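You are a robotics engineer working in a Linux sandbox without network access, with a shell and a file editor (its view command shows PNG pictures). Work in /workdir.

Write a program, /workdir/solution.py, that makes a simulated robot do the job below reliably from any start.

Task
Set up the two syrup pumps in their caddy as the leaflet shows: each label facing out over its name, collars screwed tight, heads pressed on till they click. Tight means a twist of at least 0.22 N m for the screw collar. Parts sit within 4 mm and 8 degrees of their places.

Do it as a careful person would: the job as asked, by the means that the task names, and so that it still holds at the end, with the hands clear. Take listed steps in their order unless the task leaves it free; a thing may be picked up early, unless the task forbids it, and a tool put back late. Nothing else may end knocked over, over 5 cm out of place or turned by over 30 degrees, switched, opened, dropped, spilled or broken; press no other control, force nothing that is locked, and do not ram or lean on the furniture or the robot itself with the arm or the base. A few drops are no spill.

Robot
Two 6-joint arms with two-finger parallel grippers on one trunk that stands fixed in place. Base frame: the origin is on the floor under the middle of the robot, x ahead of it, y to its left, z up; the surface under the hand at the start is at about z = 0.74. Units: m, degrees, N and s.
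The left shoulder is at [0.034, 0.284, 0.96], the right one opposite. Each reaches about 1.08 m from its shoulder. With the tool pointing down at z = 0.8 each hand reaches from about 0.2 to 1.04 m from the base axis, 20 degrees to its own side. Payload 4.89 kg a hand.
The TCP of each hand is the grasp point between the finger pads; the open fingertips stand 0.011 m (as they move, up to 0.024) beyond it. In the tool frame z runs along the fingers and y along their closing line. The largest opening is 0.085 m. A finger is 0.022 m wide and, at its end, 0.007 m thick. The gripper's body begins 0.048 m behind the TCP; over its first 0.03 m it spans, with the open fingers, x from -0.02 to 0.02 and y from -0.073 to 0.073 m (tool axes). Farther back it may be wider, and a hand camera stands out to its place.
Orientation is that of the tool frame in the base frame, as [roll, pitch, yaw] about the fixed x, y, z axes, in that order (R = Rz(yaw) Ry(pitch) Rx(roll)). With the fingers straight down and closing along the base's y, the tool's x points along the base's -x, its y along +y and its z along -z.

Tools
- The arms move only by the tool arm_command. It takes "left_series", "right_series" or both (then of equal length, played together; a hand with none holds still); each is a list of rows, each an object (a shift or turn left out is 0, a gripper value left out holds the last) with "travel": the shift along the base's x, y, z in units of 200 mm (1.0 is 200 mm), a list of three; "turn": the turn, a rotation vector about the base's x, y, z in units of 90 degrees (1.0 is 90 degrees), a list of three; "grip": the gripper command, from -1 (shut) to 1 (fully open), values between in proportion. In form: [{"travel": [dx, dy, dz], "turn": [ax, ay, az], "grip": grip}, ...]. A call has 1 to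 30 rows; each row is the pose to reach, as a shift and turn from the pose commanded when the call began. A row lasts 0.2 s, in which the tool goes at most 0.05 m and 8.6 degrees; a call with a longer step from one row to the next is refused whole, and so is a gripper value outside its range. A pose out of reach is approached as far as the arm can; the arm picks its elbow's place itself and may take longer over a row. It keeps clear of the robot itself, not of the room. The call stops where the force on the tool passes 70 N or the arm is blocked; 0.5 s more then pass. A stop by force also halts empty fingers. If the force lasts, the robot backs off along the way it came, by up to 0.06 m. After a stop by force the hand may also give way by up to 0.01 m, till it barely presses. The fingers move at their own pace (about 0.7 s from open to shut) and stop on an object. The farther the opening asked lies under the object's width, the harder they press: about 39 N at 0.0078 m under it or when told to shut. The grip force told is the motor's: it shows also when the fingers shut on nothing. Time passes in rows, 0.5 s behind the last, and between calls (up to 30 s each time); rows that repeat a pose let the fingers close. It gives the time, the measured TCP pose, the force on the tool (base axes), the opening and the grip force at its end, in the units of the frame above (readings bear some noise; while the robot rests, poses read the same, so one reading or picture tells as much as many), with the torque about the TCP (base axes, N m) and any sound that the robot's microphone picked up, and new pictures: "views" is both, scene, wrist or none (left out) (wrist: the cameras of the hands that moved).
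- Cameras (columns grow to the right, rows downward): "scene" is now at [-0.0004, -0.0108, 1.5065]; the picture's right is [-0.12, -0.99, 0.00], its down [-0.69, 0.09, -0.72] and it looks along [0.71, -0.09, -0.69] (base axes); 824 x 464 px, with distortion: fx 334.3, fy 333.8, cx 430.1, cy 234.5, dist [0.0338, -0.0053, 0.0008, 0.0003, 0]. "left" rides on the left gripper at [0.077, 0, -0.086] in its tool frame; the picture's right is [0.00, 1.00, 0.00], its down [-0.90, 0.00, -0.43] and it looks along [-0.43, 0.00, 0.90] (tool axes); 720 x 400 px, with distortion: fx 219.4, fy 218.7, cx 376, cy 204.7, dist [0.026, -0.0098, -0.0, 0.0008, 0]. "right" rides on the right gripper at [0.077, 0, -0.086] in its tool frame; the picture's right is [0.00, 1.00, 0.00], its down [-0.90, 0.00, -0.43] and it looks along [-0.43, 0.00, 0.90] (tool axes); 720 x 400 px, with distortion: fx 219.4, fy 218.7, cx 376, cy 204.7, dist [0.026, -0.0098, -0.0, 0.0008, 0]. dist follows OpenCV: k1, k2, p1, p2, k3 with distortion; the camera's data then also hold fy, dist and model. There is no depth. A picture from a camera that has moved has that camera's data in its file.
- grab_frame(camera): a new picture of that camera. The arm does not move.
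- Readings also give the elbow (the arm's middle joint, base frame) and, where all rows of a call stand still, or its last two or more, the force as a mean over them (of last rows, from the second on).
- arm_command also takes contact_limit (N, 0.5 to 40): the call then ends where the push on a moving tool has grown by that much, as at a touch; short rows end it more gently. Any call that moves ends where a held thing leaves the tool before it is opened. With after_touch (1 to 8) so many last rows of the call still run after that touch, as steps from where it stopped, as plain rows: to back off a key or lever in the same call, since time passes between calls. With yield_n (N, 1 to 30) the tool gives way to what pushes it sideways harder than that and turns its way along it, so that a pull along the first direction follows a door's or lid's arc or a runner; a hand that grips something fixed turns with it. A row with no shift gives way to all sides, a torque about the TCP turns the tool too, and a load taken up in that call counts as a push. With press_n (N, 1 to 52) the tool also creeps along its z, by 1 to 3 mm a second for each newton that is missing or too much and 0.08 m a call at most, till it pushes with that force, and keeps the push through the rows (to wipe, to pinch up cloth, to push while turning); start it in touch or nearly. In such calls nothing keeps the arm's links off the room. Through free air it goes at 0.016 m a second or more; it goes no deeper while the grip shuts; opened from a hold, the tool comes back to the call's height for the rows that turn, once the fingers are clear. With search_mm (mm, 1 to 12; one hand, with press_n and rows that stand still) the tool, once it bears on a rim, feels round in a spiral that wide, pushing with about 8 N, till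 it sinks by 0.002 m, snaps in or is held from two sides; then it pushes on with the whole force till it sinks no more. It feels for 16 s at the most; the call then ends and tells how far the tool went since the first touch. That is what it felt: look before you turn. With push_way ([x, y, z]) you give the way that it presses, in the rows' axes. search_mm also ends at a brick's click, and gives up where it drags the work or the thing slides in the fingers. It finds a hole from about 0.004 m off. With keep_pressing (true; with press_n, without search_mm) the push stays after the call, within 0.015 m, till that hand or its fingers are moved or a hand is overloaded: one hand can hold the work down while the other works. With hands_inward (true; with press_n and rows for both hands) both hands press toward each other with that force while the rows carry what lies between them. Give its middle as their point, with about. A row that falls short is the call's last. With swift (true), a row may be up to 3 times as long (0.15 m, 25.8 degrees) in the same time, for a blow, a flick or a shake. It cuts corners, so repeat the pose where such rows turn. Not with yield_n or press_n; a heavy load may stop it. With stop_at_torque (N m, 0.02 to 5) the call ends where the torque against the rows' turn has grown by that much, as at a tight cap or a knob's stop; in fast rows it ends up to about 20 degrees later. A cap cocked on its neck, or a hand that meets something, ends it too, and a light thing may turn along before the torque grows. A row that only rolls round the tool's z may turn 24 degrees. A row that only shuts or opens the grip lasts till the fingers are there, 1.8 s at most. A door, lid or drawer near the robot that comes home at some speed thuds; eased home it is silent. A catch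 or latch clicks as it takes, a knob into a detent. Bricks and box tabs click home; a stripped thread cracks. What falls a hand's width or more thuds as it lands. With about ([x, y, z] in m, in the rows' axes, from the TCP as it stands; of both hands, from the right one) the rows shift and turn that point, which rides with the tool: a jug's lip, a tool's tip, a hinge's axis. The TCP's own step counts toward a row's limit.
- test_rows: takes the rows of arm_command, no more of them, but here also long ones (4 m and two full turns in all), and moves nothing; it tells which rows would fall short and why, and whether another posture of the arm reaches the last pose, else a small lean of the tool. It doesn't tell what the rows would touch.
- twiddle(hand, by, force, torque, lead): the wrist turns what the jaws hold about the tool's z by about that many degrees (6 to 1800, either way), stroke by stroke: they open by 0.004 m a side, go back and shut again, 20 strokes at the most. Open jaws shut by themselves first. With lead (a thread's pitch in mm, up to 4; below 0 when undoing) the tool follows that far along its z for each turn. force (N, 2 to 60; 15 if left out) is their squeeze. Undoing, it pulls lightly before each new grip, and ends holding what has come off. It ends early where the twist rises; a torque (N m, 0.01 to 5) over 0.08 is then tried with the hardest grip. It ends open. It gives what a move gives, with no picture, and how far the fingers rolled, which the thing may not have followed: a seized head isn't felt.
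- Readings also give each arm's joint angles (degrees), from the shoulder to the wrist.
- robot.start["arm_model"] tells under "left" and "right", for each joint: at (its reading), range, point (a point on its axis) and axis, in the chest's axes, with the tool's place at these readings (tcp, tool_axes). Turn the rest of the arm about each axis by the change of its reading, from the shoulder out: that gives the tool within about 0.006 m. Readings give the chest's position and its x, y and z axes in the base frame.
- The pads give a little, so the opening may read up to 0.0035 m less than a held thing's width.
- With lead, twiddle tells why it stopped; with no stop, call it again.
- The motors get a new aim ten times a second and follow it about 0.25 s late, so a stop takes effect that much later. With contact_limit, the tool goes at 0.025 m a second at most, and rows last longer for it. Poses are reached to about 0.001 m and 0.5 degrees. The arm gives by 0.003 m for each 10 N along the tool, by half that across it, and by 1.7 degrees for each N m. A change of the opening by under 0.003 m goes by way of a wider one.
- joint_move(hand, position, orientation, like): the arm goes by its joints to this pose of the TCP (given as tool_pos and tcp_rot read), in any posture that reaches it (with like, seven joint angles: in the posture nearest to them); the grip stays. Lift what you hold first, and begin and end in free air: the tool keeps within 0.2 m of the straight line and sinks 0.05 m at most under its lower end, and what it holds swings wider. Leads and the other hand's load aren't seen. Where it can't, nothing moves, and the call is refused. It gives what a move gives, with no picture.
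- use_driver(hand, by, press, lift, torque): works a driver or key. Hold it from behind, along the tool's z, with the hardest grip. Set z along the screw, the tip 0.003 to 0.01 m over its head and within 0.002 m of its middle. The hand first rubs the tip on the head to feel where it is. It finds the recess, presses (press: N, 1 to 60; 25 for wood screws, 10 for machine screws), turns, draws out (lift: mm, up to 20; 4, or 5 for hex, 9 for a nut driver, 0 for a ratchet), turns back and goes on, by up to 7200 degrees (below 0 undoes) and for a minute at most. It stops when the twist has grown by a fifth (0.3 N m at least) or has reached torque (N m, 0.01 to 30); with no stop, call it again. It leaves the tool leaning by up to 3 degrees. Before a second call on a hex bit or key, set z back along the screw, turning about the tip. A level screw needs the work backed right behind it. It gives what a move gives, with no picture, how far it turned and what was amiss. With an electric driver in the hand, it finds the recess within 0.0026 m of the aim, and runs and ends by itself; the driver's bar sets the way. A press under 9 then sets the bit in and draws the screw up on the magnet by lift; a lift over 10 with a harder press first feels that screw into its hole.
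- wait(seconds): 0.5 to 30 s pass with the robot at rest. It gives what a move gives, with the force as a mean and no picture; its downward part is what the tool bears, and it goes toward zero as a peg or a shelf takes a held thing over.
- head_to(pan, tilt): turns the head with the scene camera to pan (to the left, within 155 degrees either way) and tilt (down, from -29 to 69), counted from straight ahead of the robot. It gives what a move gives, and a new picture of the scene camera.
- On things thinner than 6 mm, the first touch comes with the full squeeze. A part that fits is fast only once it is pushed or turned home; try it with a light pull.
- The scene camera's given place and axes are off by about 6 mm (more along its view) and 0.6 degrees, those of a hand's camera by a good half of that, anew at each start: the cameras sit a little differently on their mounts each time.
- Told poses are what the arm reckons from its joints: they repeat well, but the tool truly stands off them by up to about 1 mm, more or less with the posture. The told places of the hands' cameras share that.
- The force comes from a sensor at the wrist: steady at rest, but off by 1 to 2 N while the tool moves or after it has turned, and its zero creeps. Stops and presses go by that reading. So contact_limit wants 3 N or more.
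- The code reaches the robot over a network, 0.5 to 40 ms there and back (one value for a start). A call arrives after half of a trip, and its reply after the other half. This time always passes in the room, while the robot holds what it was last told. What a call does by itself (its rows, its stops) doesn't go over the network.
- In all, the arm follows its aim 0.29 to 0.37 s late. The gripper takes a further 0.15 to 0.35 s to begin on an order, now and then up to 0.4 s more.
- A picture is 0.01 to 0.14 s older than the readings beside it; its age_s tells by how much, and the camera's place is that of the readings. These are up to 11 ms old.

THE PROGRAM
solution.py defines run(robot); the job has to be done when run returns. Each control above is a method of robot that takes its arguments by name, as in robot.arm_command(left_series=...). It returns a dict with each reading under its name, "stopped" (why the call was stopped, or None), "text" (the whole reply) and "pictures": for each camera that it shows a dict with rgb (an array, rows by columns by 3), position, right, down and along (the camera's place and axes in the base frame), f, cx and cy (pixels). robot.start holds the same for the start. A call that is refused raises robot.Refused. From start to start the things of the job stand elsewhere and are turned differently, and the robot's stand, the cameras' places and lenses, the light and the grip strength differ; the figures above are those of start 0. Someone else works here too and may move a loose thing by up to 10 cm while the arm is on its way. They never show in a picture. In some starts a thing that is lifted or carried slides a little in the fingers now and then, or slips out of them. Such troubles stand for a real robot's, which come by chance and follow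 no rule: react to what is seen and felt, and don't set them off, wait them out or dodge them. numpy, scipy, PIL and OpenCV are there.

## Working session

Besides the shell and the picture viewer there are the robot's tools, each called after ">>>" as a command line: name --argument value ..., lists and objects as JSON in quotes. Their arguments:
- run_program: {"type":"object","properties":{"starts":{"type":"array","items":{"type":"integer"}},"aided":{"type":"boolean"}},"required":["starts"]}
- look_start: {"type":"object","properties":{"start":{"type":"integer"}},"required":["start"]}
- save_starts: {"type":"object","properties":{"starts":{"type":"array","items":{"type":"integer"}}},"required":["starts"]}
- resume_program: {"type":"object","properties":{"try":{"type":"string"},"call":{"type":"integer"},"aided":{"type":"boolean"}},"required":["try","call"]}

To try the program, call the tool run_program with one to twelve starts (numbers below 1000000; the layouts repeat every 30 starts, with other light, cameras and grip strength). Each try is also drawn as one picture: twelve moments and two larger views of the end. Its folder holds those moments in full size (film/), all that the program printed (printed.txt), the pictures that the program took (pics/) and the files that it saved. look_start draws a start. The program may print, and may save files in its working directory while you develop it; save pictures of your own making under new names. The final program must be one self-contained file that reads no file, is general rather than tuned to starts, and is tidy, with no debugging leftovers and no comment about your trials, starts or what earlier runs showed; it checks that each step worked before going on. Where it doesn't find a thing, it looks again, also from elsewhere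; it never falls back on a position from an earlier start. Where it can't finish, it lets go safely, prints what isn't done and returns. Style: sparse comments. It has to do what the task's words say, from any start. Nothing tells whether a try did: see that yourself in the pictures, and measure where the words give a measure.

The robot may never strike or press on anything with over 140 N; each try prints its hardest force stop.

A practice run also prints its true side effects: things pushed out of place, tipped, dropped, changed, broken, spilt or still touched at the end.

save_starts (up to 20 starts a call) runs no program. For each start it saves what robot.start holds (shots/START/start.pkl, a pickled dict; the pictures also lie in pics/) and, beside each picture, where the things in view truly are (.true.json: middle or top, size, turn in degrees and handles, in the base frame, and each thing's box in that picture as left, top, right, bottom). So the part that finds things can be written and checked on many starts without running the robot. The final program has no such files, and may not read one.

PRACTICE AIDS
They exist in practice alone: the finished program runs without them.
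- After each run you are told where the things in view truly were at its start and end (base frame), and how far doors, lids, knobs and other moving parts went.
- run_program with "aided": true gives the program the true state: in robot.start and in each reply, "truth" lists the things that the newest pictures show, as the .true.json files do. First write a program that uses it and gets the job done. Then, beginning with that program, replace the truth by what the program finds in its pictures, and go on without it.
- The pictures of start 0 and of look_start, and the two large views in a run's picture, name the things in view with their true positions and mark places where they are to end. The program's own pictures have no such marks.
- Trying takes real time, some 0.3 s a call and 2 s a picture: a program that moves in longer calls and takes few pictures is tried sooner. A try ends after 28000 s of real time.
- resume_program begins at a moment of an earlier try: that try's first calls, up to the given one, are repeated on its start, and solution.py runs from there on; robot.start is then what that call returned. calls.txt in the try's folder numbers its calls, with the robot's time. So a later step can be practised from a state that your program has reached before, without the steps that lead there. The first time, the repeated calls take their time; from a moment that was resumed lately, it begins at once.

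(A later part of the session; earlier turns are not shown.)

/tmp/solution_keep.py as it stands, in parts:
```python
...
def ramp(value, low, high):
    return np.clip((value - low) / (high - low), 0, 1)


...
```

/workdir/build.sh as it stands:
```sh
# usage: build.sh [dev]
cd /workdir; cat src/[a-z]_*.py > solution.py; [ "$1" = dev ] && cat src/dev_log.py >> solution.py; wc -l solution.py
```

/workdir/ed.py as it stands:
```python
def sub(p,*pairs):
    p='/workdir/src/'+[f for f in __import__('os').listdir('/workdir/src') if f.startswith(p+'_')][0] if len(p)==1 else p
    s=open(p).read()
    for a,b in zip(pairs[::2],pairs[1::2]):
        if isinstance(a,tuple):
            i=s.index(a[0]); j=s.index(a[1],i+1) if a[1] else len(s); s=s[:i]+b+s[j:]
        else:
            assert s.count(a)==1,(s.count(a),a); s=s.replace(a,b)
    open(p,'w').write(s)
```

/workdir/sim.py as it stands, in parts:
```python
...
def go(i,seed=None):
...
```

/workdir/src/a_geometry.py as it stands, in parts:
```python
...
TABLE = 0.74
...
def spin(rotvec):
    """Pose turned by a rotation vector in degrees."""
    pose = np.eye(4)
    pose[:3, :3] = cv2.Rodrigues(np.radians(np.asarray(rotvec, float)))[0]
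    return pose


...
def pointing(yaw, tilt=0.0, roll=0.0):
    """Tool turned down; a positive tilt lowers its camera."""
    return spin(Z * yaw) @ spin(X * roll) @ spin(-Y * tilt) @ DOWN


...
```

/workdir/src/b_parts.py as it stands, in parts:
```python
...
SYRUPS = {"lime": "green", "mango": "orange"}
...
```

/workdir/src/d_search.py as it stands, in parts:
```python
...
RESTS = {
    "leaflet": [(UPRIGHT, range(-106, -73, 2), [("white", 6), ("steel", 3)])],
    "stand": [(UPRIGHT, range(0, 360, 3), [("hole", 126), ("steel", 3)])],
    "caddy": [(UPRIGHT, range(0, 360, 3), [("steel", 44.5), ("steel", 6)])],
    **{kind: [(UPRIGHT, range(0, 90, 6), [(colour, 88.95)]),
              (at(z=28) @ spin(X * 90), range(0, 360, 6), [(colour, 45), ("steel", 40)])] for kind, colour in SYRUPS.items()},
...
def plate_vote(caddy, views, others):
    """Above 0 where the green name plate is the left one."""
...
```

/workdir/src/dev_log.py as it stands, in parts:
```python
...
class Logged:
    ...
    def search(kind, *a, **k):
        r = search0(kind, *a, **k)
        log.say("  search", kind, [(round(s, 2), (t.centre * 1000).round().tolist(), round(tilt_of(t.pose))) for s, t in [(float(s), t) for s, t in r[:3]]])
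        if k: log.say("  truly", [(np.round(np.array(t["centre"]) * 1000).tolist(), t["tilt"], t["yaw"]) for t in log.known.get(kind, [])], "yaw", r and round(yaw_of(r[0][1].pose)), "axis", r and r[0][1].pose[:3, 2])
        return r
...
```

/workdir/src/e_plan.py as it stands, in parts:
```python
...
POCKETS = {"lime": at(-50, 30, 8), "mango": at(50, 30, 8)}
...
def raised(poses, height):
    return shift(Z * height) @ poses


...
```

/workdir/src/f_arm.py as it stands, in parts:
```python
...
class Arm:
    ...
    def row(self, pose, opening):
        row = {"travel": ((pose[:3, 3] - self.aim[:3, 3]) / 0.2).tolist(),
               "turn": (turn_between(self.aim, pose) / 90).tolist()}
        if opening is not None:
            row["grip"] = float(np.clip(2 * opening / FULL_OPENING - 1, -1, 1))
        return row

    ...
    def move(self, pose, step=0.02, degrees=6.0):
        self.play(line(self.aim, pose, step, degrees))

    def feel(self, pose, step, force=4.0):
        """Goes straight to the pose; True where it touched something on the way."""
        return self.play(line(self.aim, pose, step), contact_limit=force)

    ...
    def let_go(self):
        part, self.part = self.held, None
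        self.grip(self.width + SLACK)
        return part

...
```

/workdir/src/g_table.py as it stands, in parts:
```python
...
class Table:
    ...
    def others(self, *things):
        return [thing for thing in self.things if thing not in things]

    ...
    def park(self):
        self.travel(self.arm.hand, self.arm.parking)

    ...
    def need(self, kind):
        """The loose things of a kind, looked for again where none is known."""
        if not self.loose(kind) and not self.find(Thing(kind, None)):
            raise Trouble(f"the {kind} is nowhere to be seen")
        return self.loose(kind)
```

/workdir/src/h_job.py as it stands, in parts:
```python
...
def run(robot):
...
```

```bash
cd /workdir && export OMP_NUM_THREADS=1 OPENBLAS_NUM_THREADS=1 && python - <<'EOF'
from ed import sub
sub('a','def pointing(yaw, tilt=0.0, roll=0.0):','def pointing(yaw, tilt=0.0):',' @ spin(X * roll)','')
sub('c','"""For the lines of sight through points: where they enter and leave each solid (0 at the point, 1 at the eye)."""',
 '"""Where the lines of sight through points enter and leave each solid (0 at the point, 1 at the eye)."""')
sub('d','''("steel", 40)])] for kind, colour in SYRUPS.items()},''','''("steel", 40)])]
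       for kind, colour in SYRUPS.items()},''',
'''    twins = [other for other in others if other.kind == thing.kind and abs''','''    twins = [other for other in others
             if other.kind == thing.kind and abs''',
'"""The things of this kind that the views seem to show, best first, with their scores. Fallen ones may lie on others."""',
'"""The things of this kind that the views show, best first, with their scores. Fallen ones may lie on others."""',
'"""For each view of a face that looks along -y of the frame: its worth, and the pixels of each patch (x, z in mm)."""',
'"""For each view of a face that looks along -y of the frame: its worth and each patch\'s pixels (x, z in mm)."""')
sub('e',('# For each part, in mm:','            "barrel": Fitting'),
'''# For each part, in mm: how high over the foot of its bottle it comes to rest, how far it has then sunk in,
# how far off that height it may be felt, and how much farther it is screwed or pressed.
# Then the turns that leave it the same.
Fitting = collections.namedtuple("Fitting", "height depth slack travel turns")
FITTINGS = {"catcher": Fitting(0, 37, 1.4, 0, (0, 180)), **dict.fromkeys(POCKETS, Fitting(0, 37, 10, 0, [0])),
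''',
'''        total = (ramp(joints[:, 2], 35, 12) ** 2 + ramp(abs(joints[:, 5]), 145, 170) + ramp(abs(joints[:, 4] - 90), 50, 75)
                 + ramp(near''','''        total = (ramp(joints[:, 2], 35, 12) ** 2 + ramp(abs(joints[:, 5]), 145, 170)
                 + ramp(abs(joints[:, 4] - 90), 50, 75) + ramp(near''')
sub('f','''            way = [self.aim] + [pose for pose, _ in some]
''','''            way, rows = [self.aim] + [pose for pose, _ in some], [self.row(*step) for step in some]
''','_series": [self.row(*step) for step in some]}','_series": rows}')
sub('g','''3 * ramp(np.abs(sight[:, 0]), 0.2, 0.8) ** 2 + 3 * ramp(np.abs(sight[:, 1] + 0.2)''','''3 * ramp(abs(sight[:, 0]), 0.2, 0.8) ** 2 + 3 * ramp(abs(sight[:, 1] + 0.2)''',
'''            self.pockets = dict(zip(POCKETS, list(POCKETS.values())[::-1 if plate_vote(thing, views, others) < -0.05 else 1]))
''','''            swapped = plate_vote(thing, views, others) < -0.05
            self.pockets = dict(zip(reversed(POCKETS), POCKETS.values())) if swapped else POCKETS
''',
'"""Corrects the pose of a thing on the table, which the view has to show unless a search has just found it there."""',
'"""Corrects the pose of a thing on the table. The view has to show it, unless a search just found it there."""',
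'''        return next(thing for thing in self.things if thing.kind == kind)
''','''        return ([thing for thing in self.things if thing.kind == kind] or self.need(kind))[0]
''')
sub('h','tries[steps[0]] < 14','tries[steps[0]] < 20',
('    def leave(self):','def run('),
'''    def let_down(self):
        """Lowers the held part straight onto whatever is under it, and lets go."""
        arm, start = self.arm, self.arm.aim
        arm.feel(raised(start, TABLE - start[2, 3]), 0.004)
        self.things.append(arm.let_go())
        arm.move(start)

    def leave(self):
        """Puts down what is still held and takes the hands away."""
        for release in (self.put_away, self.put_away, self.let_down, self.arm.let_go):
            with contextlib.suppress(Trouble):
                if self.arm.part:
                    release()
                return self.park()


''')
EOF
awk 'length>120{print FILENAME": "FNR": "$0}' src/[a-z]_*.py; bash build.sh dev; (timeout 500 python sim.py $(seq 0 14) > /tmp/m1.txt &  timeout 500 python sim.py $(seq 15 29) > /tmp/m2.txt; wait); cat /tmp/m1.txt /tmp/m2.txt | grep -c . ; grep -h "FAIL\|\[\|UNR" /tmp/m1.txt /tmp/m2.txt
```

```text
src/g_table.py: 104:             found = [thing for score, thing in search(kind, RESTS[kind][:1], views, self.things, 4 * count) if score > 0.5]
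2080 solution.py
30
15 DRAG44/-25 cad:l0.3/15 cat:l1.5 lim:r0.6/15 DOWN0 lim:l0.3/15 man:r0.8/30 bar:l1.4/120 DOWN85 bar:r0.3/45 bar:l1.7/120 DOWN85 bar:r0.5/45 plu:l0.4/15 col:l1.1/15 col:l0.6 col:r1.1/15 UNREACH:settle hea:l0.5/30 hea:r0.4/15 397s cpu26
```

```bash
cd /workdir && python - <<'EOF'
from ed import sub
sub('g','''            found = [thing for score, thing in search(kind, RESTS[kind][:1], views, self.things, 4 * count) if score > 0.5]
''','''            sightings = search(kind, RESTS[kind][:1], views, self.things, 4 * count)
            found = [thing for score, thing in sightings if score > 0.5]
''')
EOF
bash build.sh dev; rm -f runs/00*/log.pkl.bak; cp -r src old/src_024
```

```text
2081 solution.py
```

>>> run_program --starts '[180,182,184,186,188,190,192,194,195,198,204,208]' --aided true

```text
start 180: the program ran to its end; ended at 837 s after 376 calls; force stops 0; side effects: none; picture: runs/024_start180/film.png
truly, at the start (base frame, m): syrup caddy middle [0.853, -0.049, 0.762], turned -78.0 degrees; drip catcher middle [0.734, -0.336, 0.748], turned -3.0 degrees; lime syrup bottle middle [0.992, -0.167, 0.806], turned 23.0 degrees; pump barrel middle [0.809, 0.098, 0.753], turned -25.0 degrees; pump plunger middle [0.732, 0.15, 0.792], turned -78.0 degrees; mango syrup bottle middle [0.739, -0.437, 0.806], turned -13.0 degrees; pump barrel middle [0.645, -0.098, 0.75], turned -153.0 degrees; pump plunger middle [0.672, 0.136, 0.792], turned -78.0 degrees; screw collar middle [0.979, -0.342, 0.756], turned -91.0 degrees; pump head middle [0.672, -0.001, 0.752], turned 107.0 degrees; screw collar middle [0.791, -0.194, 0.756], turned 99.0 degrees; pump head middle [0.85, -0.258, 0.752], turned 175.0 degrees; drying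 stand middle [0.763, 0.156, 0.803], turned -78.0 degrees; coffee press middle [0.705, -0.525, 0.757], turned -90.0 degrees
truly, at the end (base frame, m): syrup caddy middle [0.833, -0.032, 0.762], turned -77.0 degrees; drip catcher middle [0.804, -0.038, 0.756], turned -78.0 degrees; lime syrup bottle middle [0.852, 0.023, 0.814], turned -83.0 degrees; pump barrel middle [0.852, 0.023, 0.829], turned 33.0 degrees; pump plunger middle [0.874, -0.074, 0.886], turned -89.0 degrees; mango syrup bottle middle [0.874, -0.074, 0.814], turned -83.0 degrees; pump barrel middle [0.875, -0.074, 0.829], turned 137.0 degrees; pump plunger middle [0.852, 0.023, 0.886], turned -90.0 degrees; screw collar middle [0.852, 0.023, 0.883], turned -111.0 degrees; pump head middle [0.852, -0.078, 0.932], turned -80.0 degrees; screw collar middle [0.874, -0.074, 0.883], turned 58.0 degrees; pump head middle [0.829, 0.019, 0.933], turned -80.0 degrees
truly, parts that move: brown carton right bottom flap turns from 90 (shut) to 0 (open) degrees: -0 at the start, -0 to -0 on the way, -0 at the end; brown carton back bottom flap turns from 90 (shut) to 0 (open) degrees: 0 at the start, 0 to 0 on the way, 0 at the end; brown carton right top flap turns from 90 (shut) to 0 (open) degrees: -0 at the start, -0 to -0 on the way, -0 at the end; brown carton right wall turns from 90 (shut) to 0 (open) degrees: 2 at the start, 2 to 2 on the way, 2 at the end

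start 182: the program ran to its end; ended at 801 s after 356 calls; force stops 0; side effects: none; picture: runs/024_start182/film.png
truly, at the start (base frame, m): syrup caddy middle [0.837, -0.023, 0.762], turned 38.0 degrees; drip catcher middle [0.623, -0.038, 0.748], turned -83.0 degrees; lime syrup bottle middle [0.85, -0.23, 0.806], turned -11.0 degrees; pump barrel middle [0.61, 0.096, 0.761], turned 171.0 degrees; pump plunger middle [0.71, 0.189, 0.792], turned -86.0 degrees; mango syrup bottle middle [0.84, -0.375, 0.806], turned -175.0 degrees; pump barrel middle [0.537, 0.127, 0.75], turned -15.0 degrees; pump plunger middle [0.648, 0.185, 0.792], turned -86.0 degrees; screw collar middle [0.681, -0.18, 0.756], turned 120.0 degrees; pump head middle [0.943, -0.297, 0.752], turned -179.0 degrees; screw collar middle [0.647, -0.316, 0.756], turned -78.0 degrees; pump head middle [0.572, -0.302, 0.752], turned 145.0 degrees; red tape gun middle [0.724, 0.369, 0.769], turned 10.0 degrees; drying stand middle [0.741, 0.192, 0.803], turned -86.0 degrees; coffee press middle [0.605, -0.525, 0.757], turned -90.0 degrees; blue brewing cup middle [0.72, -0.525, 0.77], turned -90.0 degrees
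truly, at the end (base frame, m): syrup caddy middle [0.778, -0.036, 0.762], turned 36.0 degrees; drip catcher middle [0.796, -0.06, 0.756], turned -144.0 degrees; lime syrup bottle middle [0.719, -0.041, 0.814], turned 31.0 degrees; pump barrel middle [0.801, 0.018, 0.829], turned -2.0 degrees; pump plunger middle [0.801, 0.018, 0.886], turned -91.0 degrees; mango syrup bottle middle [0.801, 0.018, 0.814], turned 31.0 degrees; pump barrel middle [0.719, -0.041, 0.829], turned 10.0 degrees; pump plunger middle [0.719, -0.041, 0.886], turned -81.0 degrees; screw collar middle [0.719, -0.041, 0.883], turned 107.0 degrees; pump head middle [0.813, -0.001, 0.933], turned 34.0 degrees; screw collar middle [0.801, 0.018, 0.883], turned -88.0 degrees; pump head middle [0.731, -0.06, 0.932], turned 34.0 degrees; brown carton back bottom flap middle [0.606, 0.6, 0.751], turned to 0.0 degrees (shut 90.0, open 0.0); coffee press middle [0.605, -0.525, 0.757], turned -90.0 degrees; brown carton right bottom flap middle [0.61, 0.57, 0.744], turned to -0.0 degrees (shut 90.0, open 0.0); red filter lid middle [0.61, -0.62, 0.753], turned -90.0 degrees
truly, parts that move: brown carton back bottom flap turns from 90 (shut) to 0 (open) degrees: 0 at the start, 0 to 0 on the way, 0 at the end; brown carton right bottom flap turns from 90 (shut) to 0 (open) degrees: -0 at the start, -0 to -0 on the way, -0 at the end; brown carton front bottom flap turns from 90 (shut) to 0 (open) degrees: 0 at the start, 0 to 0 on the way, 0 at the end; brown carton back top flap turns from 90 (shut) to 0 (open) degrees: 0 at the start, 0 to 0 on the way, 0 at the end; brown carton right wall turns from 90 (shut) to 0 (open) degrees: 2 at the start, 2 to 2 on the way, 2 at the end; brown carton right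 top flap turns from 90 (shut) to 0 (open) degrees: -0 at the start, -0 to -0 on the way, -0 at the end
the caddy does not show where it should be

start 184: the program ran to its end; ended at 853 s after 364 calls; force stops 0; side effects: none; picture: runs/024_start184/film.png
truly, at the start (base frame, m): syrup caddy middle [0.881, 0.033, 0.762], turned 86.0 degrees; drip catcher middle [0.652, 0.019, 0.748], turned 84.0 degrees; lime syrup bottle middle [0.642, -0.256, 0.806], turned 97.0 degrees; pump barrel middle [0.936, 0.293, 0.75], turned -123.0 degrees; pump plunger middle [0.725, 0.293, 0.792], turned -91.0 degrees; mango syrup bottle middle [0.865, -0.201, 0.806], turned -118.0 degrees; pump barrel middle [0.636, 0.221, 0.75], turned -61.0 degrees; pump plunger middle [0.663, 0.294, 0.792], turned -91.0 degrees; screw collar middle [0.723, -0.234, 0.756], turned 85.0 degrees; pump head middle [0.752, -0.156, 0.752], turned -114.0 degrees; screw collar middle [0.974, -0.28, 0.756], turned -128.0 degrees; pump head middle [0.647, -0.16, 0.752], turned 121.0 degrees; drying stand middle [0.756, 0.293, 0.803], turned -91.0 degrees; coffee press middle [0.655, -0.425, 0.757], turned -90.0 degrees; red tape gun middle [0.774, 0.469, 0.769], turned 10.0 degrees; blue brewing cup middle [0.77, -0.425, 0.77], turned -90.0 degrees
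truly, at the end (base frame, m): syrup caddy middle [0.848, 0.06, 0.762], turned 86.0 degrees; drip catcher middle [0.878, 0.058, 0.756], turned 86.0 degrees; lime syrup bottle middle [0.814, 0.012, 0.814], turned 81.0 degrees; pump barrel middle [0.82, 0.113, 0.829], turned -29.0 degrees; pump plunger middle [0.82, 0.113, 0.886], turned -98.0 degrees; mango syrup bottle middle [0.82, 0.112, 0.814], turned 81.0 degrees; pump barrel middle [0.814, 0.012, 0.829], turned -7.0 degrees; pump plunger middle [0.815, 0.012, 0.886], turned -102.0 degrees; screw collar middle [0.814, 0.012, 0.883], turned 64.0 degrees; pump head middle [0.843, 0.11, 0.933], turned 83.0 degrees; screw collar middle [0.82, 0.112, 0.883], turned -149.0 degrees; pump head middle [0.837, 0.009, 0.932], turned 84.0 degrees; red filter lid middle [0.66, -0.52, 0.753], turned -90.0 degrees; gold filter saucer middle [0.676, -0.629, 0.751], turned -82.0 degrees; brown carton right bottom flap middle [0.66, 0.67, 0.744], turned to -0.0 degrees (shut 90.0, open 0.0); brown carton back bottom flap middle [0.656, 0.7, 0.751], turned to 0.0 degrees (shut 90.0, open 0.0)
truly, parts that move: brown carton right bottom flap turns from 90 (shut) to 0 (open) degrees: -0 at the start, -0 to -0 on the way, -0 at the end; brown carton back bottom flap turns from 90 (shut) to 0 (open) degrees: 0 at the start, 0 to 0 on the way, 0 at the end; brown carton right top flap turns from 90 (shut) to 0 (open) degrees: -0 at the start, -0 to -0 on the way, -0 at the end; brown carton right wall turns from 90 (shut) to 0 (open) degrees: 2 at the start, 2 to 2 on the way, 2 at the end; brown carton back top flap turns from 90 (shut) to 0 (open) degrees: 0 at the start, 0 to 0 on the way, 0 at the end

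start 186: the program ran to its end; ended at 752 s after 351 calls; force stops 0; side effects: none; picture: runs/024_start186/film.png
truly, at the start (base frame, m): syrup caddy middle [0.803, -0.085, 0.762], turned -62.0 degrees; drip catcher middle [0.645, -0.302, 0.748], turned -134.0 degrees; lime syrup bottle middle [0.787, -0.362, 0.806], turned -108.0 degrees; pump barrel middle [0.561, -0.138, 0.75], turned 125.0 degrees; pump plunger middle [0.707, 0.119, 0.792], turned -72.0 degrees; mango syrup bottle middle [0.795, -0.455, 0.806], turned -57.0 degrees; pump barrel middle [0.71, 0.22, 0.75], turned -112.0 degrees; pump plunger middle [0.648, 0.1, 0.792], turned -72.0 degrees; screw collar middle [0.51, -0.313, 0.756], turned -99.0 degrees; pump head middle [0.518, -0.42, 0.752], turned -156.0 degrees; screw collar middle [0.861, -0.307, 0.756], turned -90.0 degrees; pump head middle [0.639, -0.433, 0.752], turned 10.0 degrees; drying stand middle [0.736, 0.129, 0.803], turned -72.0 degrees; red tape gun middle [0.674, 0.319, 0.769], turned 10.0 degrees; coffee press middle [0.555, -0.575, 0.757], turned -90.0 degrees; blue brewing cup middle [0.67, -0.575, 0.77], turned -90.0 degrees
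truly, at the end (base frame, m): syrup caddy middle [0.803, -0.085, 0.762], turned -62.0 degrees; drip catcher middle [0.777, -0.099, 0.756], turned -62.0 degrees; lime syrup bottle middle [0.807, -0.027, 0.814], turned -67.0 degrees; pump barrel middle [0.807, -0.027, 0.829], turned 124.0 degrees; pump plunger middle [0.853, -0.115, 0.886], turned -83.0 degrees; mango syrup bottle middle [0.854, -0.115, 0.814], turned -66.0 degrees; pump barrel middle [0.854, -0.114, 0.829], turned 68.0 degrees; pump plunger middle [0.807, -0.027, 0.886], turned -82.0 degrees; screw collar middle [0.807, -0.027, 0.883], turned -109.0 degrees; pump head middle [0.785, -0.038, 0.931], turned -63.0 degrees; screw collar middle [0.854, -0.115, 0.883], turned -107.0 degrees; pump head middle [0.833, -0.124, 0.932], turned -64.0 degrees; brown carton back bottom flap middle [0.556, 0.55, 0.751], turned to 0.0 degrees (shut 90.0, open 0.0); coffee press middle [0.555, -0.575, 0.757], turned -90.0 degrees; brown carton right bottom flap middle [0.56, 0.52, 0.744], turned to -0.0 degrees (shut 90.0, open 0.0); red filter lid middle [0.56, -0.67, 0.753], turned -90.0 degrees
truly, parts that move: brown carton back bottom flap turns from 90 (shut) to 0 (open) degrees: 0 at the start, 0 to 0 on the way, 0 at the end; brown carton right bottom flap turns from 90 (shut) to 0 (open) degrees: -0 at the start, -0 to -0 on the way, -0 at the end; brown carton front bottom flap turns from 90 (shut) to 0 (open) degrees: 0 at the start, 0 to 0 on the way, 0 at the end; brown carton right wall turns from 90 (shut) to 0 (open) degrees: 2 at the start, 2 to 2 on the way, 2 at the end; brown carton right top flap turns from 90 (shut) to 0 (open) degrees: -0 at the start, -0 to -0 on the way, -0 at the end;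 brown carton back top flap turns from 90 (shut) to 0 (open) degrees: 0 at the start, 0 to 0 on the way, 0 at the end

start 188: the program ran to its end; ended at 907 s after 388 calls; force stops 0; side effects: none; picture: runs/024_start188/film.png
truly, at the start (base frame, m): syrup caddy middle [0.863, 0.071, 0.762], turned 1.0 degrees; drip catcher middle [0.651, 0.139, 0.748], turned -3.0 degrees; lime syrup bottle middle [0.713, -0.088, 0.806], turned 9.0 degrees; pump barrel middle [0.608, 0.263, 0.75], turned 171.0 degrees; pump plunger middle [0.77, 0.289, 0.792], turned -90.0 degrees; mango syrup bottle middle [0.889, -0.232, 0.806], turned 58.0 degrees; pump barrel middle [0.856, 0.404, 0.75], turned -63.0 degrees; pump plunger middle [0.708, 0.289, 0.792], turned -90.0 degrees; screw collar middle [0.715, -0.231, 0.756], turned 162.0 degrees; pump head middle [0.794, -0.204, 0.752], turned 153.0 degrees; screw collar middle [0.627, -0.176, 0.756], turned -54.0 degrees; pump head middle [0.882, -0.132, 0.752], turned -160.0 degrees; drying stand middle [0.801, 0.289, 0.803], turned -90.0 degrees; coffee press middle [0.655, -0.375, 0.757], turned -90.0 degrees; red tape gun middle [0.818, 0.545, 0.769], turned 4.0 degrees; blue brewing cup middle [0.77, -0.375, 0.77], turned -90.0 degrees
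truly, at the end (base frame, m): syrup caddy middle [0.863, 0.071, 0.762], turned 1.0 degrees; drip catcher middle [0.864, 0.041, 0.756], turned 2.0 degrees; lime syrup bottle middle [0.812, 0.101, 0.814], turned -5.0 degrees; pump barrel middle [0.812, 0.102, 0.829], turned -170.0 degrees; pump plunger middle [0.812, 0.102, 0.886], turned -96.0 degrees; mango syrup bottle middle [0.912, 0.103, 0.814], turned -4.0 degrees; pump barrel middle [0.912, 0.103, 0.829], turned -117.0 degrees; pump plunger middle [0.912, 0.103, 0.886], turned -95.0 degrees; screw collar middle [0.912, 0.103, 0.883], turned 149.0 degrees; pump head middle [0.812, 0.079, 0.932], turned -1.0 degrees; screw collar middle [0.812, 0.101, 0.883], turned -73.0 degrees; pump head middle [0.911, 0.08, 0.932], turned -2.0 degrees; gold filter saucer middle [0.675, -0.579, 0.751], turned -82.0 degrees; red filter lid middle [0.66, -0.47, 0.753], turned -90.0 degrees; blue filter saucer middle [0.669, -0.693, 0.751], turned -75.0 degrees
truly, parts that move: brown carton right wall turns from 90 (shut) to 0 (open) degrees: 2 at the start, 2 to 2 on the way, 2 at the end; brown carton back bottom flap turns from 90 (shut) to 0 (open) degrees: 0 at the start, 0 to 0 on the way, 0 at the end; brown carton right bottom flap turns from 90 (shut) to 0 (open) degrees: -0 at the start, -0 to -0 on the way, -0 at the end; brown carton right top flap turns from 90 (shut) to 0 (open) degrees: -0 at the start, -0 to -0 on the way, -0 at the end; brown carton back top flap turns from 90 (shut) to 0 (open) degrees: 0 at the start, 0 to 0 on the way, 0 at the end
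the barrel slipped out of the fingers
the head slipped out of the fingers
stopped in row 2 (right hand): the held thing left the tool; the commanded pose is now the measured one
the head slipped out of the fingers

start 190: the program ran to its end; ended at 1059 s after 494 calls; force stops 0; side effects: none; picture: runs/024_start190/film.png
truly, at the start (base frame, m): syrup caddy middle [0.82, -0.049, 0.762], turned 29.0 degrees; drip catcher middle [0.613, -0.096, 0.748], turned -116.0 degrees; lime syrup bottle middle [0.7, -0.262, 0.806], turned -20.0 degrees; pump barrel middle [0.925, 0.246, 0.75], turned -27.0 degrees; pump plunger middle [0.69, 0.201, 0.792], turned -84.0 degrees; mango syrup bottle middle [0.932, -0.233, 0.806], turned -161.0 degrees; pump barrel middle [0.592, 0.229, 0.75], turned 162.0 degrees; pump plunger middle [0.628, 0.194, 0.792], turned -84.0 degrees; screw collar middle [0.692, -0.365, 0.756], turned 34.0 degrees; pump head middle [0.578, 0.059, 0.752], turned -162.0 degrees; screw collar middle [0.781, -0.206, 0.756], turned -100.0 degrees; pump head middle [0.594, -0.283, 0.752], turned 103.0 degrees; red tape gun middle [0.724, 0.419, 0.769], turned 10.0 degrees; brown carton right bottom flap middle [0.61, 0.62, 0.744], turned to -0.0 degrees (shut 90.0, open 0.0); brown carton right wall middle [0.7, 0.62, 0.744], turned to 2.0 degrees (shut 90.0, open 0.0); brown carton back bottom flap middle [0.606, 0.65, 0.751], turned to 0.0 degrees (shut 90.0, open 0.0)
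truly, at the end (base frame, m): syrup caddy middle [0.82, -0.049, 0.762], turned 29.0 degrees; drip catcher middle [0.835, -0.074, 0.756], turned -151.0 degrees; lime syrup bottle middle [0.762, -0.046, 0.814], turned 24.0 degrees; pump barrel middle [0.761, -0.046, 0.829], turned -22.0 degrees; pump plunger middle [0.85, 0.003, 0.886], turned -92.0 degrees; mango syrup bottle middle [0.849, 0.003, 0.814], turned 24.0 degrees; pump barrel middle [0.849, 0.003, 0.829], turned 85.0 degrees; pump plunger middle [0.761, -0.046, 0.886], turned -95.0 degrees; screw collar middle [0.849, 0.003, 0.883], turned 34.0 degrees; pump head middle [0.771, -0.067, 0.932], turned 26.0 degrees; screw collar middle [0.762, -0.046, 0.883], turned -117.0 degrees; pump head middle [0.86, -0.018, 0.932], turned 26.0 degrees; red filter lid middle [0.61, -0.57, 0.753], turned -90.0 degrees; brown carton back bottom flap middle [0.606, 0.65, 0.751], turned to 0.0 degrees (shut 90.0, open 0.0); brown carton right bottom flap middle [0.61, 0.62, 0.744], turned to -0.0 degrees (shut 90.0, open 0.0); coffee press middle [0.605, -0.475, 0.757], turned -90.0 degrees
truly, parts that move: brown carton right bottom flap turns from 90 (shut) to 0 (open) degrees: -0 at the start, -0 to -0 on the way, -0 at the end; brown carton right wall turns from 90 (shut) to 0 (open) degrees: 2 at the start, 2 to 2 on the way, 2 at the end; brown carton back bottom flap turns from 90 (shut) to 0 (open) degrees: 0 at the start, 0 to 0 on the way, 0 at the end; brown carton back top flap turns from 90 (shut) to 0 (open) degrees: 0 at the start, 0 to 0 on the way, 0 at the end; brown carton right top flap turns from 90 (shut) to 0 (open) degrees: -0 at the start, -0 to -0 on the way, -0 at the end
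the head slipped out of the fingers
the head slipped out of the fingers
stopped in row 2 (left hand): the held thing left the tool; the commanded pose is now the measured one

start 192: the program ran to its end; ended at 1092 s after 464 calls; force stops 0; side effects: none; picture: runs/024_start192/film.png
truly, at the start (base frame, m): syrup caddy middle [0.765, 0.001, 0.762], turned -89.0 degrees; drip catcher middle [0.581, 0.035, 0.748], turned 89.0 degrees; lime syrup bottle middle [0.857, -0.302, 0.806], turned 172.0 degrees; pump barrel middle [0.863, 0.142, 0.75], turned 107.0 degrees; pump plunger middle [0.7, 0.23, 0.792], turned -96.0 degrees; mango syrup bottle middle [0.671, -0.156, 0.806], turned 171.0 degrees; pump barrel middle [0.918, 0.021, 0.75], turned -34.0 degrees; pump plunger middle [0.639, 0.237, 0.792], turned -96.0 degrees; screw collar middle [0.805, -0.164, 0.756], turned 166.0 degrees; pump head middle [0.918, -0.198, 0.752], turned -137.0 degrees; screw collar middle [0.756, -0.261, 0.756], turned -75.0 degrees; pump head middle [0.61, -0.239, 0.752], turned 57.0 degrees; blue brewing cup middle [0.72, -0.425, 0.77], turned -90.0 degrees; coffee glass middle [0.84, -0.425, 0.783], turned -90.0 degrees; coffee press middle [0.605, -0.425, 0.757], turned -90.0 degrees; coffee press middle [0.725, -0.52, 0.757], turned -90.0 degrees
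truly, at the end (base frame, m): syrup caddy middle [0.765, 0.001, 0.762], turned -89.0 degrees; drip catcher middle [0.736, 0.001, 0.756], turned 90.0 degrees; lime syrup bottle middle [0.796, 0.051, 0.814], turned -94.0 degrees; pump barrel middle [0.796, -0.049, 0.829], turned 95.0 degrees; pump plunger middle [0.795, 0.052, 0.886], turned -105.0 degrees; mango syrup bottle middle [0.797, -0.049, 0.814], turned -95.0 degrees; pump barrel middle [0.796, 0.052, 0.829], turned 46.0 degrees; pump plunger middle [0.796, -0.049, 0.886], turned 179.0 degrees; screw collar middle [0.796, 0.051, 0.883], turned 146.0 degrees; pump head middle [0.773, -0.048, 0.932], turned -92.0 degrees; screw collar middle [0.797, -0.049, 0.883], turned -96.0 degrees; pump head middle [0.772, 0.052, 0.933], turned -92.0 degrees; red filter lid middle [0.61, -0.52, 0.753], turned -90.0 degrees; gold filter saucer middle [0.625, -0.629, 0.751], turned -82.0 degrees; brown carton right bottom flap middle [0.61, 0.67, 0.744], turned to -0.0 degrees (shut 90.0, open 0.0); brown carton back bottom flap middle [0.606, 0.7, 0.751], turned to 0.0 degrees (shut 90.0, open 0.0)
truly, parts that move: brown carton right bottom flap turns from 90 (shut) to 0 (open) degrees: -0 at the start, -0 to -0 on the way, -0 at the end; brown carton back bottom flap turns from 90 (shut) to 0 (open) degrees: 0 at the start, 0 to 0 on the way, 0 at the end
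the catcher slipped out of the fingers
the catcher slipped out of the fingers
the plunger slipped out of the fingers
the head does not show where it should be

start 194: the program ran to its end; ended at 755 s after 342 calls; force stops 0; side effects: none; picture: runs/024_start194/film.png
truly, at the start (base frame, m): syrup caddy middle [0.833, -0.106, 0.762], turned -9.0 degrees; drip catcher middle [0.628, -0.01, 0.748], turned -83.0 degrees; lime syrup bottle middle [0.762, -0.259, 0.806], turned 80.0 degrees; pump barrel middle [0.674, 0.251, 0.75], turned -97.0 degrees; pump plunger middle [0.696, 0.16, 0.792], turned -82.0 degrees; mango syrup bottle middle [0.851, -0.293, 0.806], turned -58.0 degrees; pump barrel middle [0.906, 0.081, 0.75], turned 90.0 degrees; pump plunger middle [0.635, 0.152, 0.792], turned -82.0 degrees; screw collar middle [0.601, -0.134, 0.756], turned -139.0 degrees; pump head middle [0.589, -0.218, 0.752], turned 76.0 degrees; screw collar middle [0.674, -0.264, 0.756], turned -128.0 degrees; pump head middle [0.538, -0.004, 0.752], turned 164.0 degrees; coffee press middle [0.605, -0.475, 0.757], turned -90.0 degrees; blue brewing cup middle [0.72, -0.475, 0.77], turned -90.0 degrees; drying stand middle [0.727, 0.165, 0.803], turned -82.0 degrees; coffee glass middle [0.84, -0.475, 0.783], turned -90.0 degrees
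truly, at the end (base frame, m): syrup caddy middle [0.833, -0.105, 0.762], turned -9.0 degrees; drip catcher middle [0.829, -0.135, 0.756], turned -9.0 degrees; lime syrup bottle middle [0.789, -0.067, 0.814], turned -14.0 degrees; pump barrel middle [0.789, -0.066, 0.829], turned -166.0 degrees; mango syrup bottle middle [0.887, -0.083, 0.814], turned -14.0 degrees; pump barrel middle [0.888, -0.082, 0.829], turned 31.0 degrees; pump plunger middle [0.789, -0.067, 0.886], turned -86.0 degrees; screw collar middle [0.887, -0.083, 0.883], turned -153.0 degrees; pump head middle [0.784, -0.089, 0.932], turned -12.0 degrees; screw collar middle [0.789, -0.067, 0.883], turned -141.0 degrees; pump head middle [0.883, -0.105, 0.932], turned -12.0 degrees; red filter lid middle [0.61, -0.57, 0.753], turned -90.0 degrees; brown carton back bottom flap middle [0.606, 0.65, 0.751], turned to 0.0 degrees (shut 90.0, open 0.0); brown carton right bottom flap middle [0.61, 0.62, 0.744], turned to -0.0 degrees (shut 90.0, open 0.0); coffee press middle [0.605, -0.475, 0.757], turned -90.0 degrees; gold filter saucer middle [0.625, -0.679, 0.751], turned -82.0 degrees
truly, parts that move: brown carton back bottom flap turns from 90 (shut) to 0 (open) degrees: 0 at the start, 0 to 0 on the way, 0 at the end; brown carton right bottom flap turns from 90 (shut) to 0 (open) degrees: -0 at the start, -0 to -0 on the way, -0 at the end; brown carton right top flap turns from 90 (shut) to 0 (open) degrees: -0 at the start, -0 to -0 on the way, -0 at the end; brown carton right wall turns from 90 (shut) to 0 (open) degrees: 2 at the start, 2 to 2 on the way, 2 at the end

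start 195: the program ran to its end; ended at 836 s after 381 calls; force stops 0; side effects: none; picture: runs/024_start195/film.png
truly, at the start (base frame, m): syrup caddy middle [0.898, 0.081, 0.762], turned -75.0 degrees; drip catcher middle [0.725, 0.095, 0.748], turned 73.0 degrees; lime syrup bottle middle [0.967, -0.281, 0.806], turned 66.0 degrees; pump barrel middle [0.68, 0.331, 0.75], turned 101.0 degrees; pump plunger middle [0.764, 0.24, 0.792], turned -90.0 degrees; mango syrup bottle middle [0.955, -0.165, 0.806], turned 120.0 degrees; pump barrel middle [0.925, 0.308, 0.75], turned 14.0 degrees; pump plunger middle [0.702, 0.24, 0.792], turned -90.0 degrees; screw collar middle [0.629, -0.029, 0.756], turned 128.0 degrees; pump head middle [0.841, -0.171, 0.752], turned -65.0 degrees; screw collar middle [0.759, -0.176, 0.756], turned 5.0 degrees; pump head middle [0.767, -0.251, 0.752], turned -71.0 degrees; coffee press middle [0.655, -0.425, 0.757], turned -90.0 degrees; drying stand middle [0.795, 0.24, 0.803], turned -90.0 degrees; red tape gun middle [0.774, 0.469, 0.769], turned 10.0 degrees
truly, at the end (base frame, m): syrup caddy middle [0.856, 0.082, 0.762], turned -99.0 degrees; drip catcher middle [0.827, 0.086, 0.756], turned 80.0 degrees; lime syrup bottle middle [0.895, 0.126, 0.814], turned -105.0 degrees; pump barrel middle [0.895, 0.126, 0.829], turned 98.0 degrees; pump plunger middle [0.879, 0.027, 0.886], turned -92.0 degrees; mango syrup bottle middle [0.879, 0.027, 0.814], turned -105.0 degrees; pump barrel middle [0.879, 0.027, 0.829], turned 118.0 degrees; pump plunger middle [0.895, 0.125, 0.886], turned -95.0 degrees; screw collar middle [0.895, 0.126, 0.883], turned 113.0 degrees; pump head middle [0.857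, 0.032, 0.932], turned -102.0 degrees; screw collar middle [0.879, 0.027, 0.883], turned -9.0 degrees; pump head middle [0.873, 0.13, 0.932], turned -102.0 degrees; red filter lid middle [0.66, -0.52, 0.753], turned -90.0 degrees; gold filter saucer middle [0.676, -0.629, 0.751], turned -82.0 degrees; brown carton right bottom flap middle [0.66, 0.67, 0.744], turned to -0.0 degrees (shut 90.0, open 0.0); brown carton back bottom flap middle [0.656, 0.7, 0.751], turned to 0.0 degrees (shut 90.0, open 0.0)
truly, parts that move: brown carton right bottom flap turns from 90 (shut) to 0 (open) degrees: -0 at the start, -0 to -0 on the way, -0 at the end; brown carton back bottom flap turns from 90 (shut) to 0 (open) degrees: 0 at the start, 0 to 0 on the way, 0 at the end; brown carton back top flap turns from 90 (shut) to 0 (open) degrees: 0 at the start, 0 to 0 on the way, 0 at the end; brown carton right wall turns from 90 (shut) to 0 (open) degrees: 2 at the start, 2 to 2 on the way, 2 at the end; brown carton right top flap turns from 90 (shut) to 0 (open) degrees: -0 at the start, -0 to -0 on the way, -0 at the end

start 198: the program ran to its end; ended at 840 s after 395 calls; force stops 0; side effects: none; picture: runs/024_start198/film.png
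truly, at the start (base frame, m): syrup caddy middle [0.779, -0.131, 0.762], turned -89.0 degrees; drip catcher middle [0.569, 0.001, 0.748], turned 101.0 degrees; lime syrup bottle middle [0.876, -0.378, 0.806], turned -140.0 degrees; pump barrel middle [0.938, -0.125, 0.75], turned -23.0 degrees; pump plunger middle [0.785, 0.135, 0.792], turned -87.0 degrees; mango syrup bottle middle [0.744, -0.32, 0.806], turned 107.0 degrees; pump barrel middle [0.574, -0.137, 0.75], turned -75.0 degrees; pump plunger middle [0.723, 0.132, 0.792], turned -87.0 degrees; screw collar middle [0.736, 0.057, 0.756], turned -91.0 degrees; pump head middle [0.847, -0.281, 0.752], turned 175.0 degrees; screw collar middle [0.641, -0.338, 0.756], turned -93.0 degrees; pump head middle [0.62, -0.216, 0.752], turned -15.0 degrees; coffee press middle [0.605, -0.575, 0.757], turned -90.0 degrees; blue brewing cup middle [0.72, -0.575, 0.77], turned -90.0 degrees; red filter lid middle [0.61, -0.67, 0.753], turned -90.0 degrees; drying stand middle [0.816, 0.136, 0.803], turned -87.0 degrees
truly, at the end (base frame, m): syrup caddy middle [0.779, -0.131, 0.762], turned -89.0 degrees; drip catcher middle [0.749, -0.131, 0.756], turned 91.0 degrees; lime syrup bottle middle [0.81, -0.081, 0.814], turned -94.0 degrees; pump barrel middle [0.811, -0.181, 0.829], turned -160.0 degrees; mango syrup bottle middle [0.811, -0.181, 0.814], turned -94.0 degrees; pump barrel middle [0.809, -0.08, 0.829], turned 7.0 degrees; pump plunger middle [0.809, -0.08, 0.886], turned -96.0 degrees; screw collar middle [0.81, -0.081, 0.883], turned -107.0 degrees; pump head middle [0.788, -0.18, 0.932], turned -91.0 degrees; screw collar middle [0.811, -0.181, 0.883], turned -110.0 degrees; pump head middle [0.786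, -0.08, 0.932], turned -92.0 degrees; brown carton back bottom flap middle [0.606, 0.55, 0.751], turned to 0.0 degrees (shut 90.0, open 0.0); coffee press middle [0.605, -0.575, 0.757], turned -90.0 degrees; brown carton right bottom flap middle [0.61, 0.52, 0.744], turned to -0.0 degrees (shut 90.0, open 0.0); red filter lid middle [0.61, -0.67, 0.753], turned -90.0 degrees; brown carton front bottom flap middle [0.606, 0.69, 0.742], turned to 0.0 degrees (shut 90.0, open 0.0)
truly, parts that move: brown carton back bottom flap turns from 90 (shut) to 0 (open) degrees: 0 at the start, 0 to 0 on the way, 0 at the end; brown carton right bottom flap turns from 90 (shut) to 0 (open) degrees: -0 at the start, -0 to -0 on the way, -0 at the end; brown carton front bottom flap turns from 90 (shut) to 0 (open) degrees: 0 at the start, 0 to 0 on the way, 0 at the end; brown carton left bottom flap turns from 90 (shut) to 0 (open) degrees: 0 at the start, 0 to 0 on the way, 0 at the end; brown carton right wall turns from 90 (shut) to 0 (open) degrees: 2 at the start, 2 to 2 on the way, 2 at the end; brown carton right top flap turns from 90 (shut) to 0 (open) degrees: -0 at the start, -0 to -0 on the way, -0 at the end; brown carton back top flap turns from 90 (shut) to 0 (open) degrees: 0 at the start, 0 to 0 on the way, 0 at the end

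start 204: the program ran to its end; ended at 704 s after 320 calls; force stops 0; side effects: none; picture: runs/024_start204/film.png
truly, at the start (base frame, m): syrup caddy middle [0.768, -0.073, 0.762], turned 55.0 degrees; drip catcher middle [0.578, -0.049, 0.748], turned -61.0 degrees; lime syrup bottle middle [0.755, -0.295, 0.806], turned -59.0 degrees; pump barrel middle [0.722, 0.068, 0.753], turned -71.0 degrees; pump plunger middle [0.718, 0.11, 0.792], turned -87.0 degrees; mango syrup bottle middle [0.856, -0.381, 0.806], turned -51.0 degrees; pump barrel middle [0.809, 0.211, 0.75], turned -93.0 degrees; pump plunger middle [0.656, 0.106, 0.792], turned -87.0 degrees; screw collar middle [0.842, -0.278, 0.756], turned -108.0 degrees; pump head middle [0.613, -0.235, 0.752], turned -92.0 degrees; screw collar middle [0.578, -0.316, 0.756], turned -68.0 degrees; pump head middle [0.693, -0.378, 0.752], turned 72.0 degrees; drying stand middle [0.749, 0.111, 0.803], turned -87.0 degrees; red tape gun middle [0.674, 0.369, 0.769], turned 10.0 degrees; blue brewing cup middle [0.67, -0.525, 0.77], turned -90.0 degrees; coffee glass middle [0.79, -0.525, 0.783], turned -90.0 degrees
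truly, at the end (base frame, m): syrup caddy middle [0.768, -0.073, 0.762], turned 55.0 degrees; drip catcher middle [0.793, -0.09, 0.756], turned -125.0 degrees; lime syrup bottle middle [0.713, -0.096, 0.814], turned 50.0 degrees; pump barrel middle [0.772, -0.015, 0.829], turned 62.0 degrees; mango syrup bottle middle [0.772, -0.015, 0.814], turned 49.0 degrees; pump barrel middle [0.714, -0.096, 0.829], turned -149.0 degrees; pump plunger middle [0.714, -0.096, 0.886], turned -86.0 degrees; screw collar middle [0.713, -0.096, 0.883], turned -130.0 degrees; pump head middle [0.791, -0.029, 0.932], turned 53.0 degrees; screw collar middle [0.771, -0.015, 0.883], turned -77.0 degrees; pump head middle [0.732, -0.11, 0.932], turned 53.0 degrees; brown carton back bottom flap middle [0.556, 0.6, 0.751], turned to 0.0 degrees (shut 90.0, open 0.0); coffee press middle [0.555, -0.525, 0.757], turned -90.0 degrees; brown carton right bottom flap middle [0.56, 0.57, 0.744], turned to -0.0 degrees (shut 90.0, open 0.0); red filter lid middle [0.56, -0.62, 0.753], turned -90.0 degrees; gold filter saucer middle [0.575, -0.729, 0.751], turned -82.0 degrees
truly, parts that move: brown carton back bottom flap turns from 90 (shut) to 0 (open) degrees: 0 at the start, 0 to 0 on the way, 0 at the end; brown carton right bottom flap turns from 90 (shut) to 0 (open) degrees: -0 at the start, -0 to -0 on the way, -0 at the end; brown carton front bottom flap turns from 90 (shut) to 0 (open) degrees: 0 at the start, 0 to 0 on the way, 0 at the end; brown carton right wall turns from 90 (shut) to 0 (open) degrees: 2 at the start, 2 to 2 on the way, 2 at the end; brown carton right top flap turns from 90 (shut) to 0 (open) degrees: -0 at the start, -0 to -0 on the way, -0 at the end; brown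 carton back top flap turns from 90 (shut) to 0 (open) degrees: 0 at the start, 0 to 0 on the way, 0 at the end

start 208: the program ran to its end; ended at 864 s after 374 calls; force stops 0; side effects: none; picture: runs/024_start208/film.png
truly, at the start (base frame, m): syrup caddy middle [0.807, 0.003, 0.762], turned -89.0 degrees; drip catcher middle [0.645, -0.022, 0.748], turned -115.0 degrees; lime syrup bottle middle [0.943, -0.305, 0.806], turned -116.0 degrees; pump barrel middle [0.889, 0.148, 0.75], turned 92.0 degrees; pump plunger middle [0.756, 0.251, 0.792], turned -71.0 degrees; mango syrup bottle middle [0.902, -0.181, 0.806], turned 62.0 degrees; pump barrel middle [0.638, 0.288, 0.75], turned 19.0 degrees; pump plunger middle [0.698, 0.231, 0.792], turned -71.0 degrees; screw collar middle [0.79, -0.213, 0.756], turned -133.0 degrees; pump head middle [0.73, -0.141, 0.752], turned -97.0 degrees; screw collar middle [0.98, -0.025, 0.756], turned 53.0 degrees; pump head middle [0.65, -0.226, 0.752], turned -156.0 degrees; drying stand middle [0.785, 0.262, 0.803], turned -71.0 degrees; red tape gun middle [0.774, 0.469, 0.769], turned 10.0 degrees; coffee press middle [0.655, -0.425, 0.757], turned -90.0 degrees; blue brewing cup middle [0.77, -0.425, 0.77], turned -90.0 degrees
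truly, at the end (base frame, m): syrup caddy middle [0.807, 0.003, 0.762], turned -89.0 degrees; drip catcher middle [0.778, 0.003, 0.756], turned -89.0 degrees; lime syrup bottle middle [0.838, 0.053, 0.814], turned -94.0 degrees; pump barrel middle [0.839, -0.046, 0.829], turned 18.0 degrees; pump plunger middle [0.839, -0.046, 0.886], turned -80.0 degrees; mango syrup bottle middle [0.839, -0.047, 0.814], turned -94.0 degrees; pump barrel middle [0.838, 0.053, 0.829], turned 66.0 degrees; pump plunger middle [0.837, 0.053, 0.886], turned -78.0 degrees; screw collar middle [0.838, 0.053, 0.883], turned -152.0 degrees; pump head middle [0.814, 0.054, 0.932], turned -92.0 degrees; screw collar middle [0.839, -0.047, 0.883], turned 35.0 degrees; pump head middle [0.816, -0.046, 0.932], turned -92.0 degrees; red filter lid middle [0.66, -0.52, 0.753], turned -90.0 degrees; gold filter saucer middle [0.675, -0.629, 0.751], turned -82.0 degrees; brown carton right bottom flap middle [0.66, 0.67, 0.744], turned to -0.0 degrees (shut 90.0, open 0.0); brown carton back bottom flap middle [0.656, 0.7, 0.751], turned to 0.0 degrees (shut 90.0, open 0.0)
truly, parts that move: brown carton right bottom flap turns from 90 (shut) to 0 (open) degrees: -0 at the start, -0 to -0 on the way, -0 at the end; brown carton back bottom flap turns from 90 (shut) to 0 (open) degrees: 0 at the start, 0 to 0 on the way, 0 at the end; brown carton right wall turns from 90 (shut) to 0 (open) degrees: 2 at the start, 2 to 2 on the way, 2 at the end; brown carton right top flap turns from 90 (shut) to 0 (open) degrees: -0 at the start, -0 to -0 on the way, -0 at the end
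the head is not where it was
```

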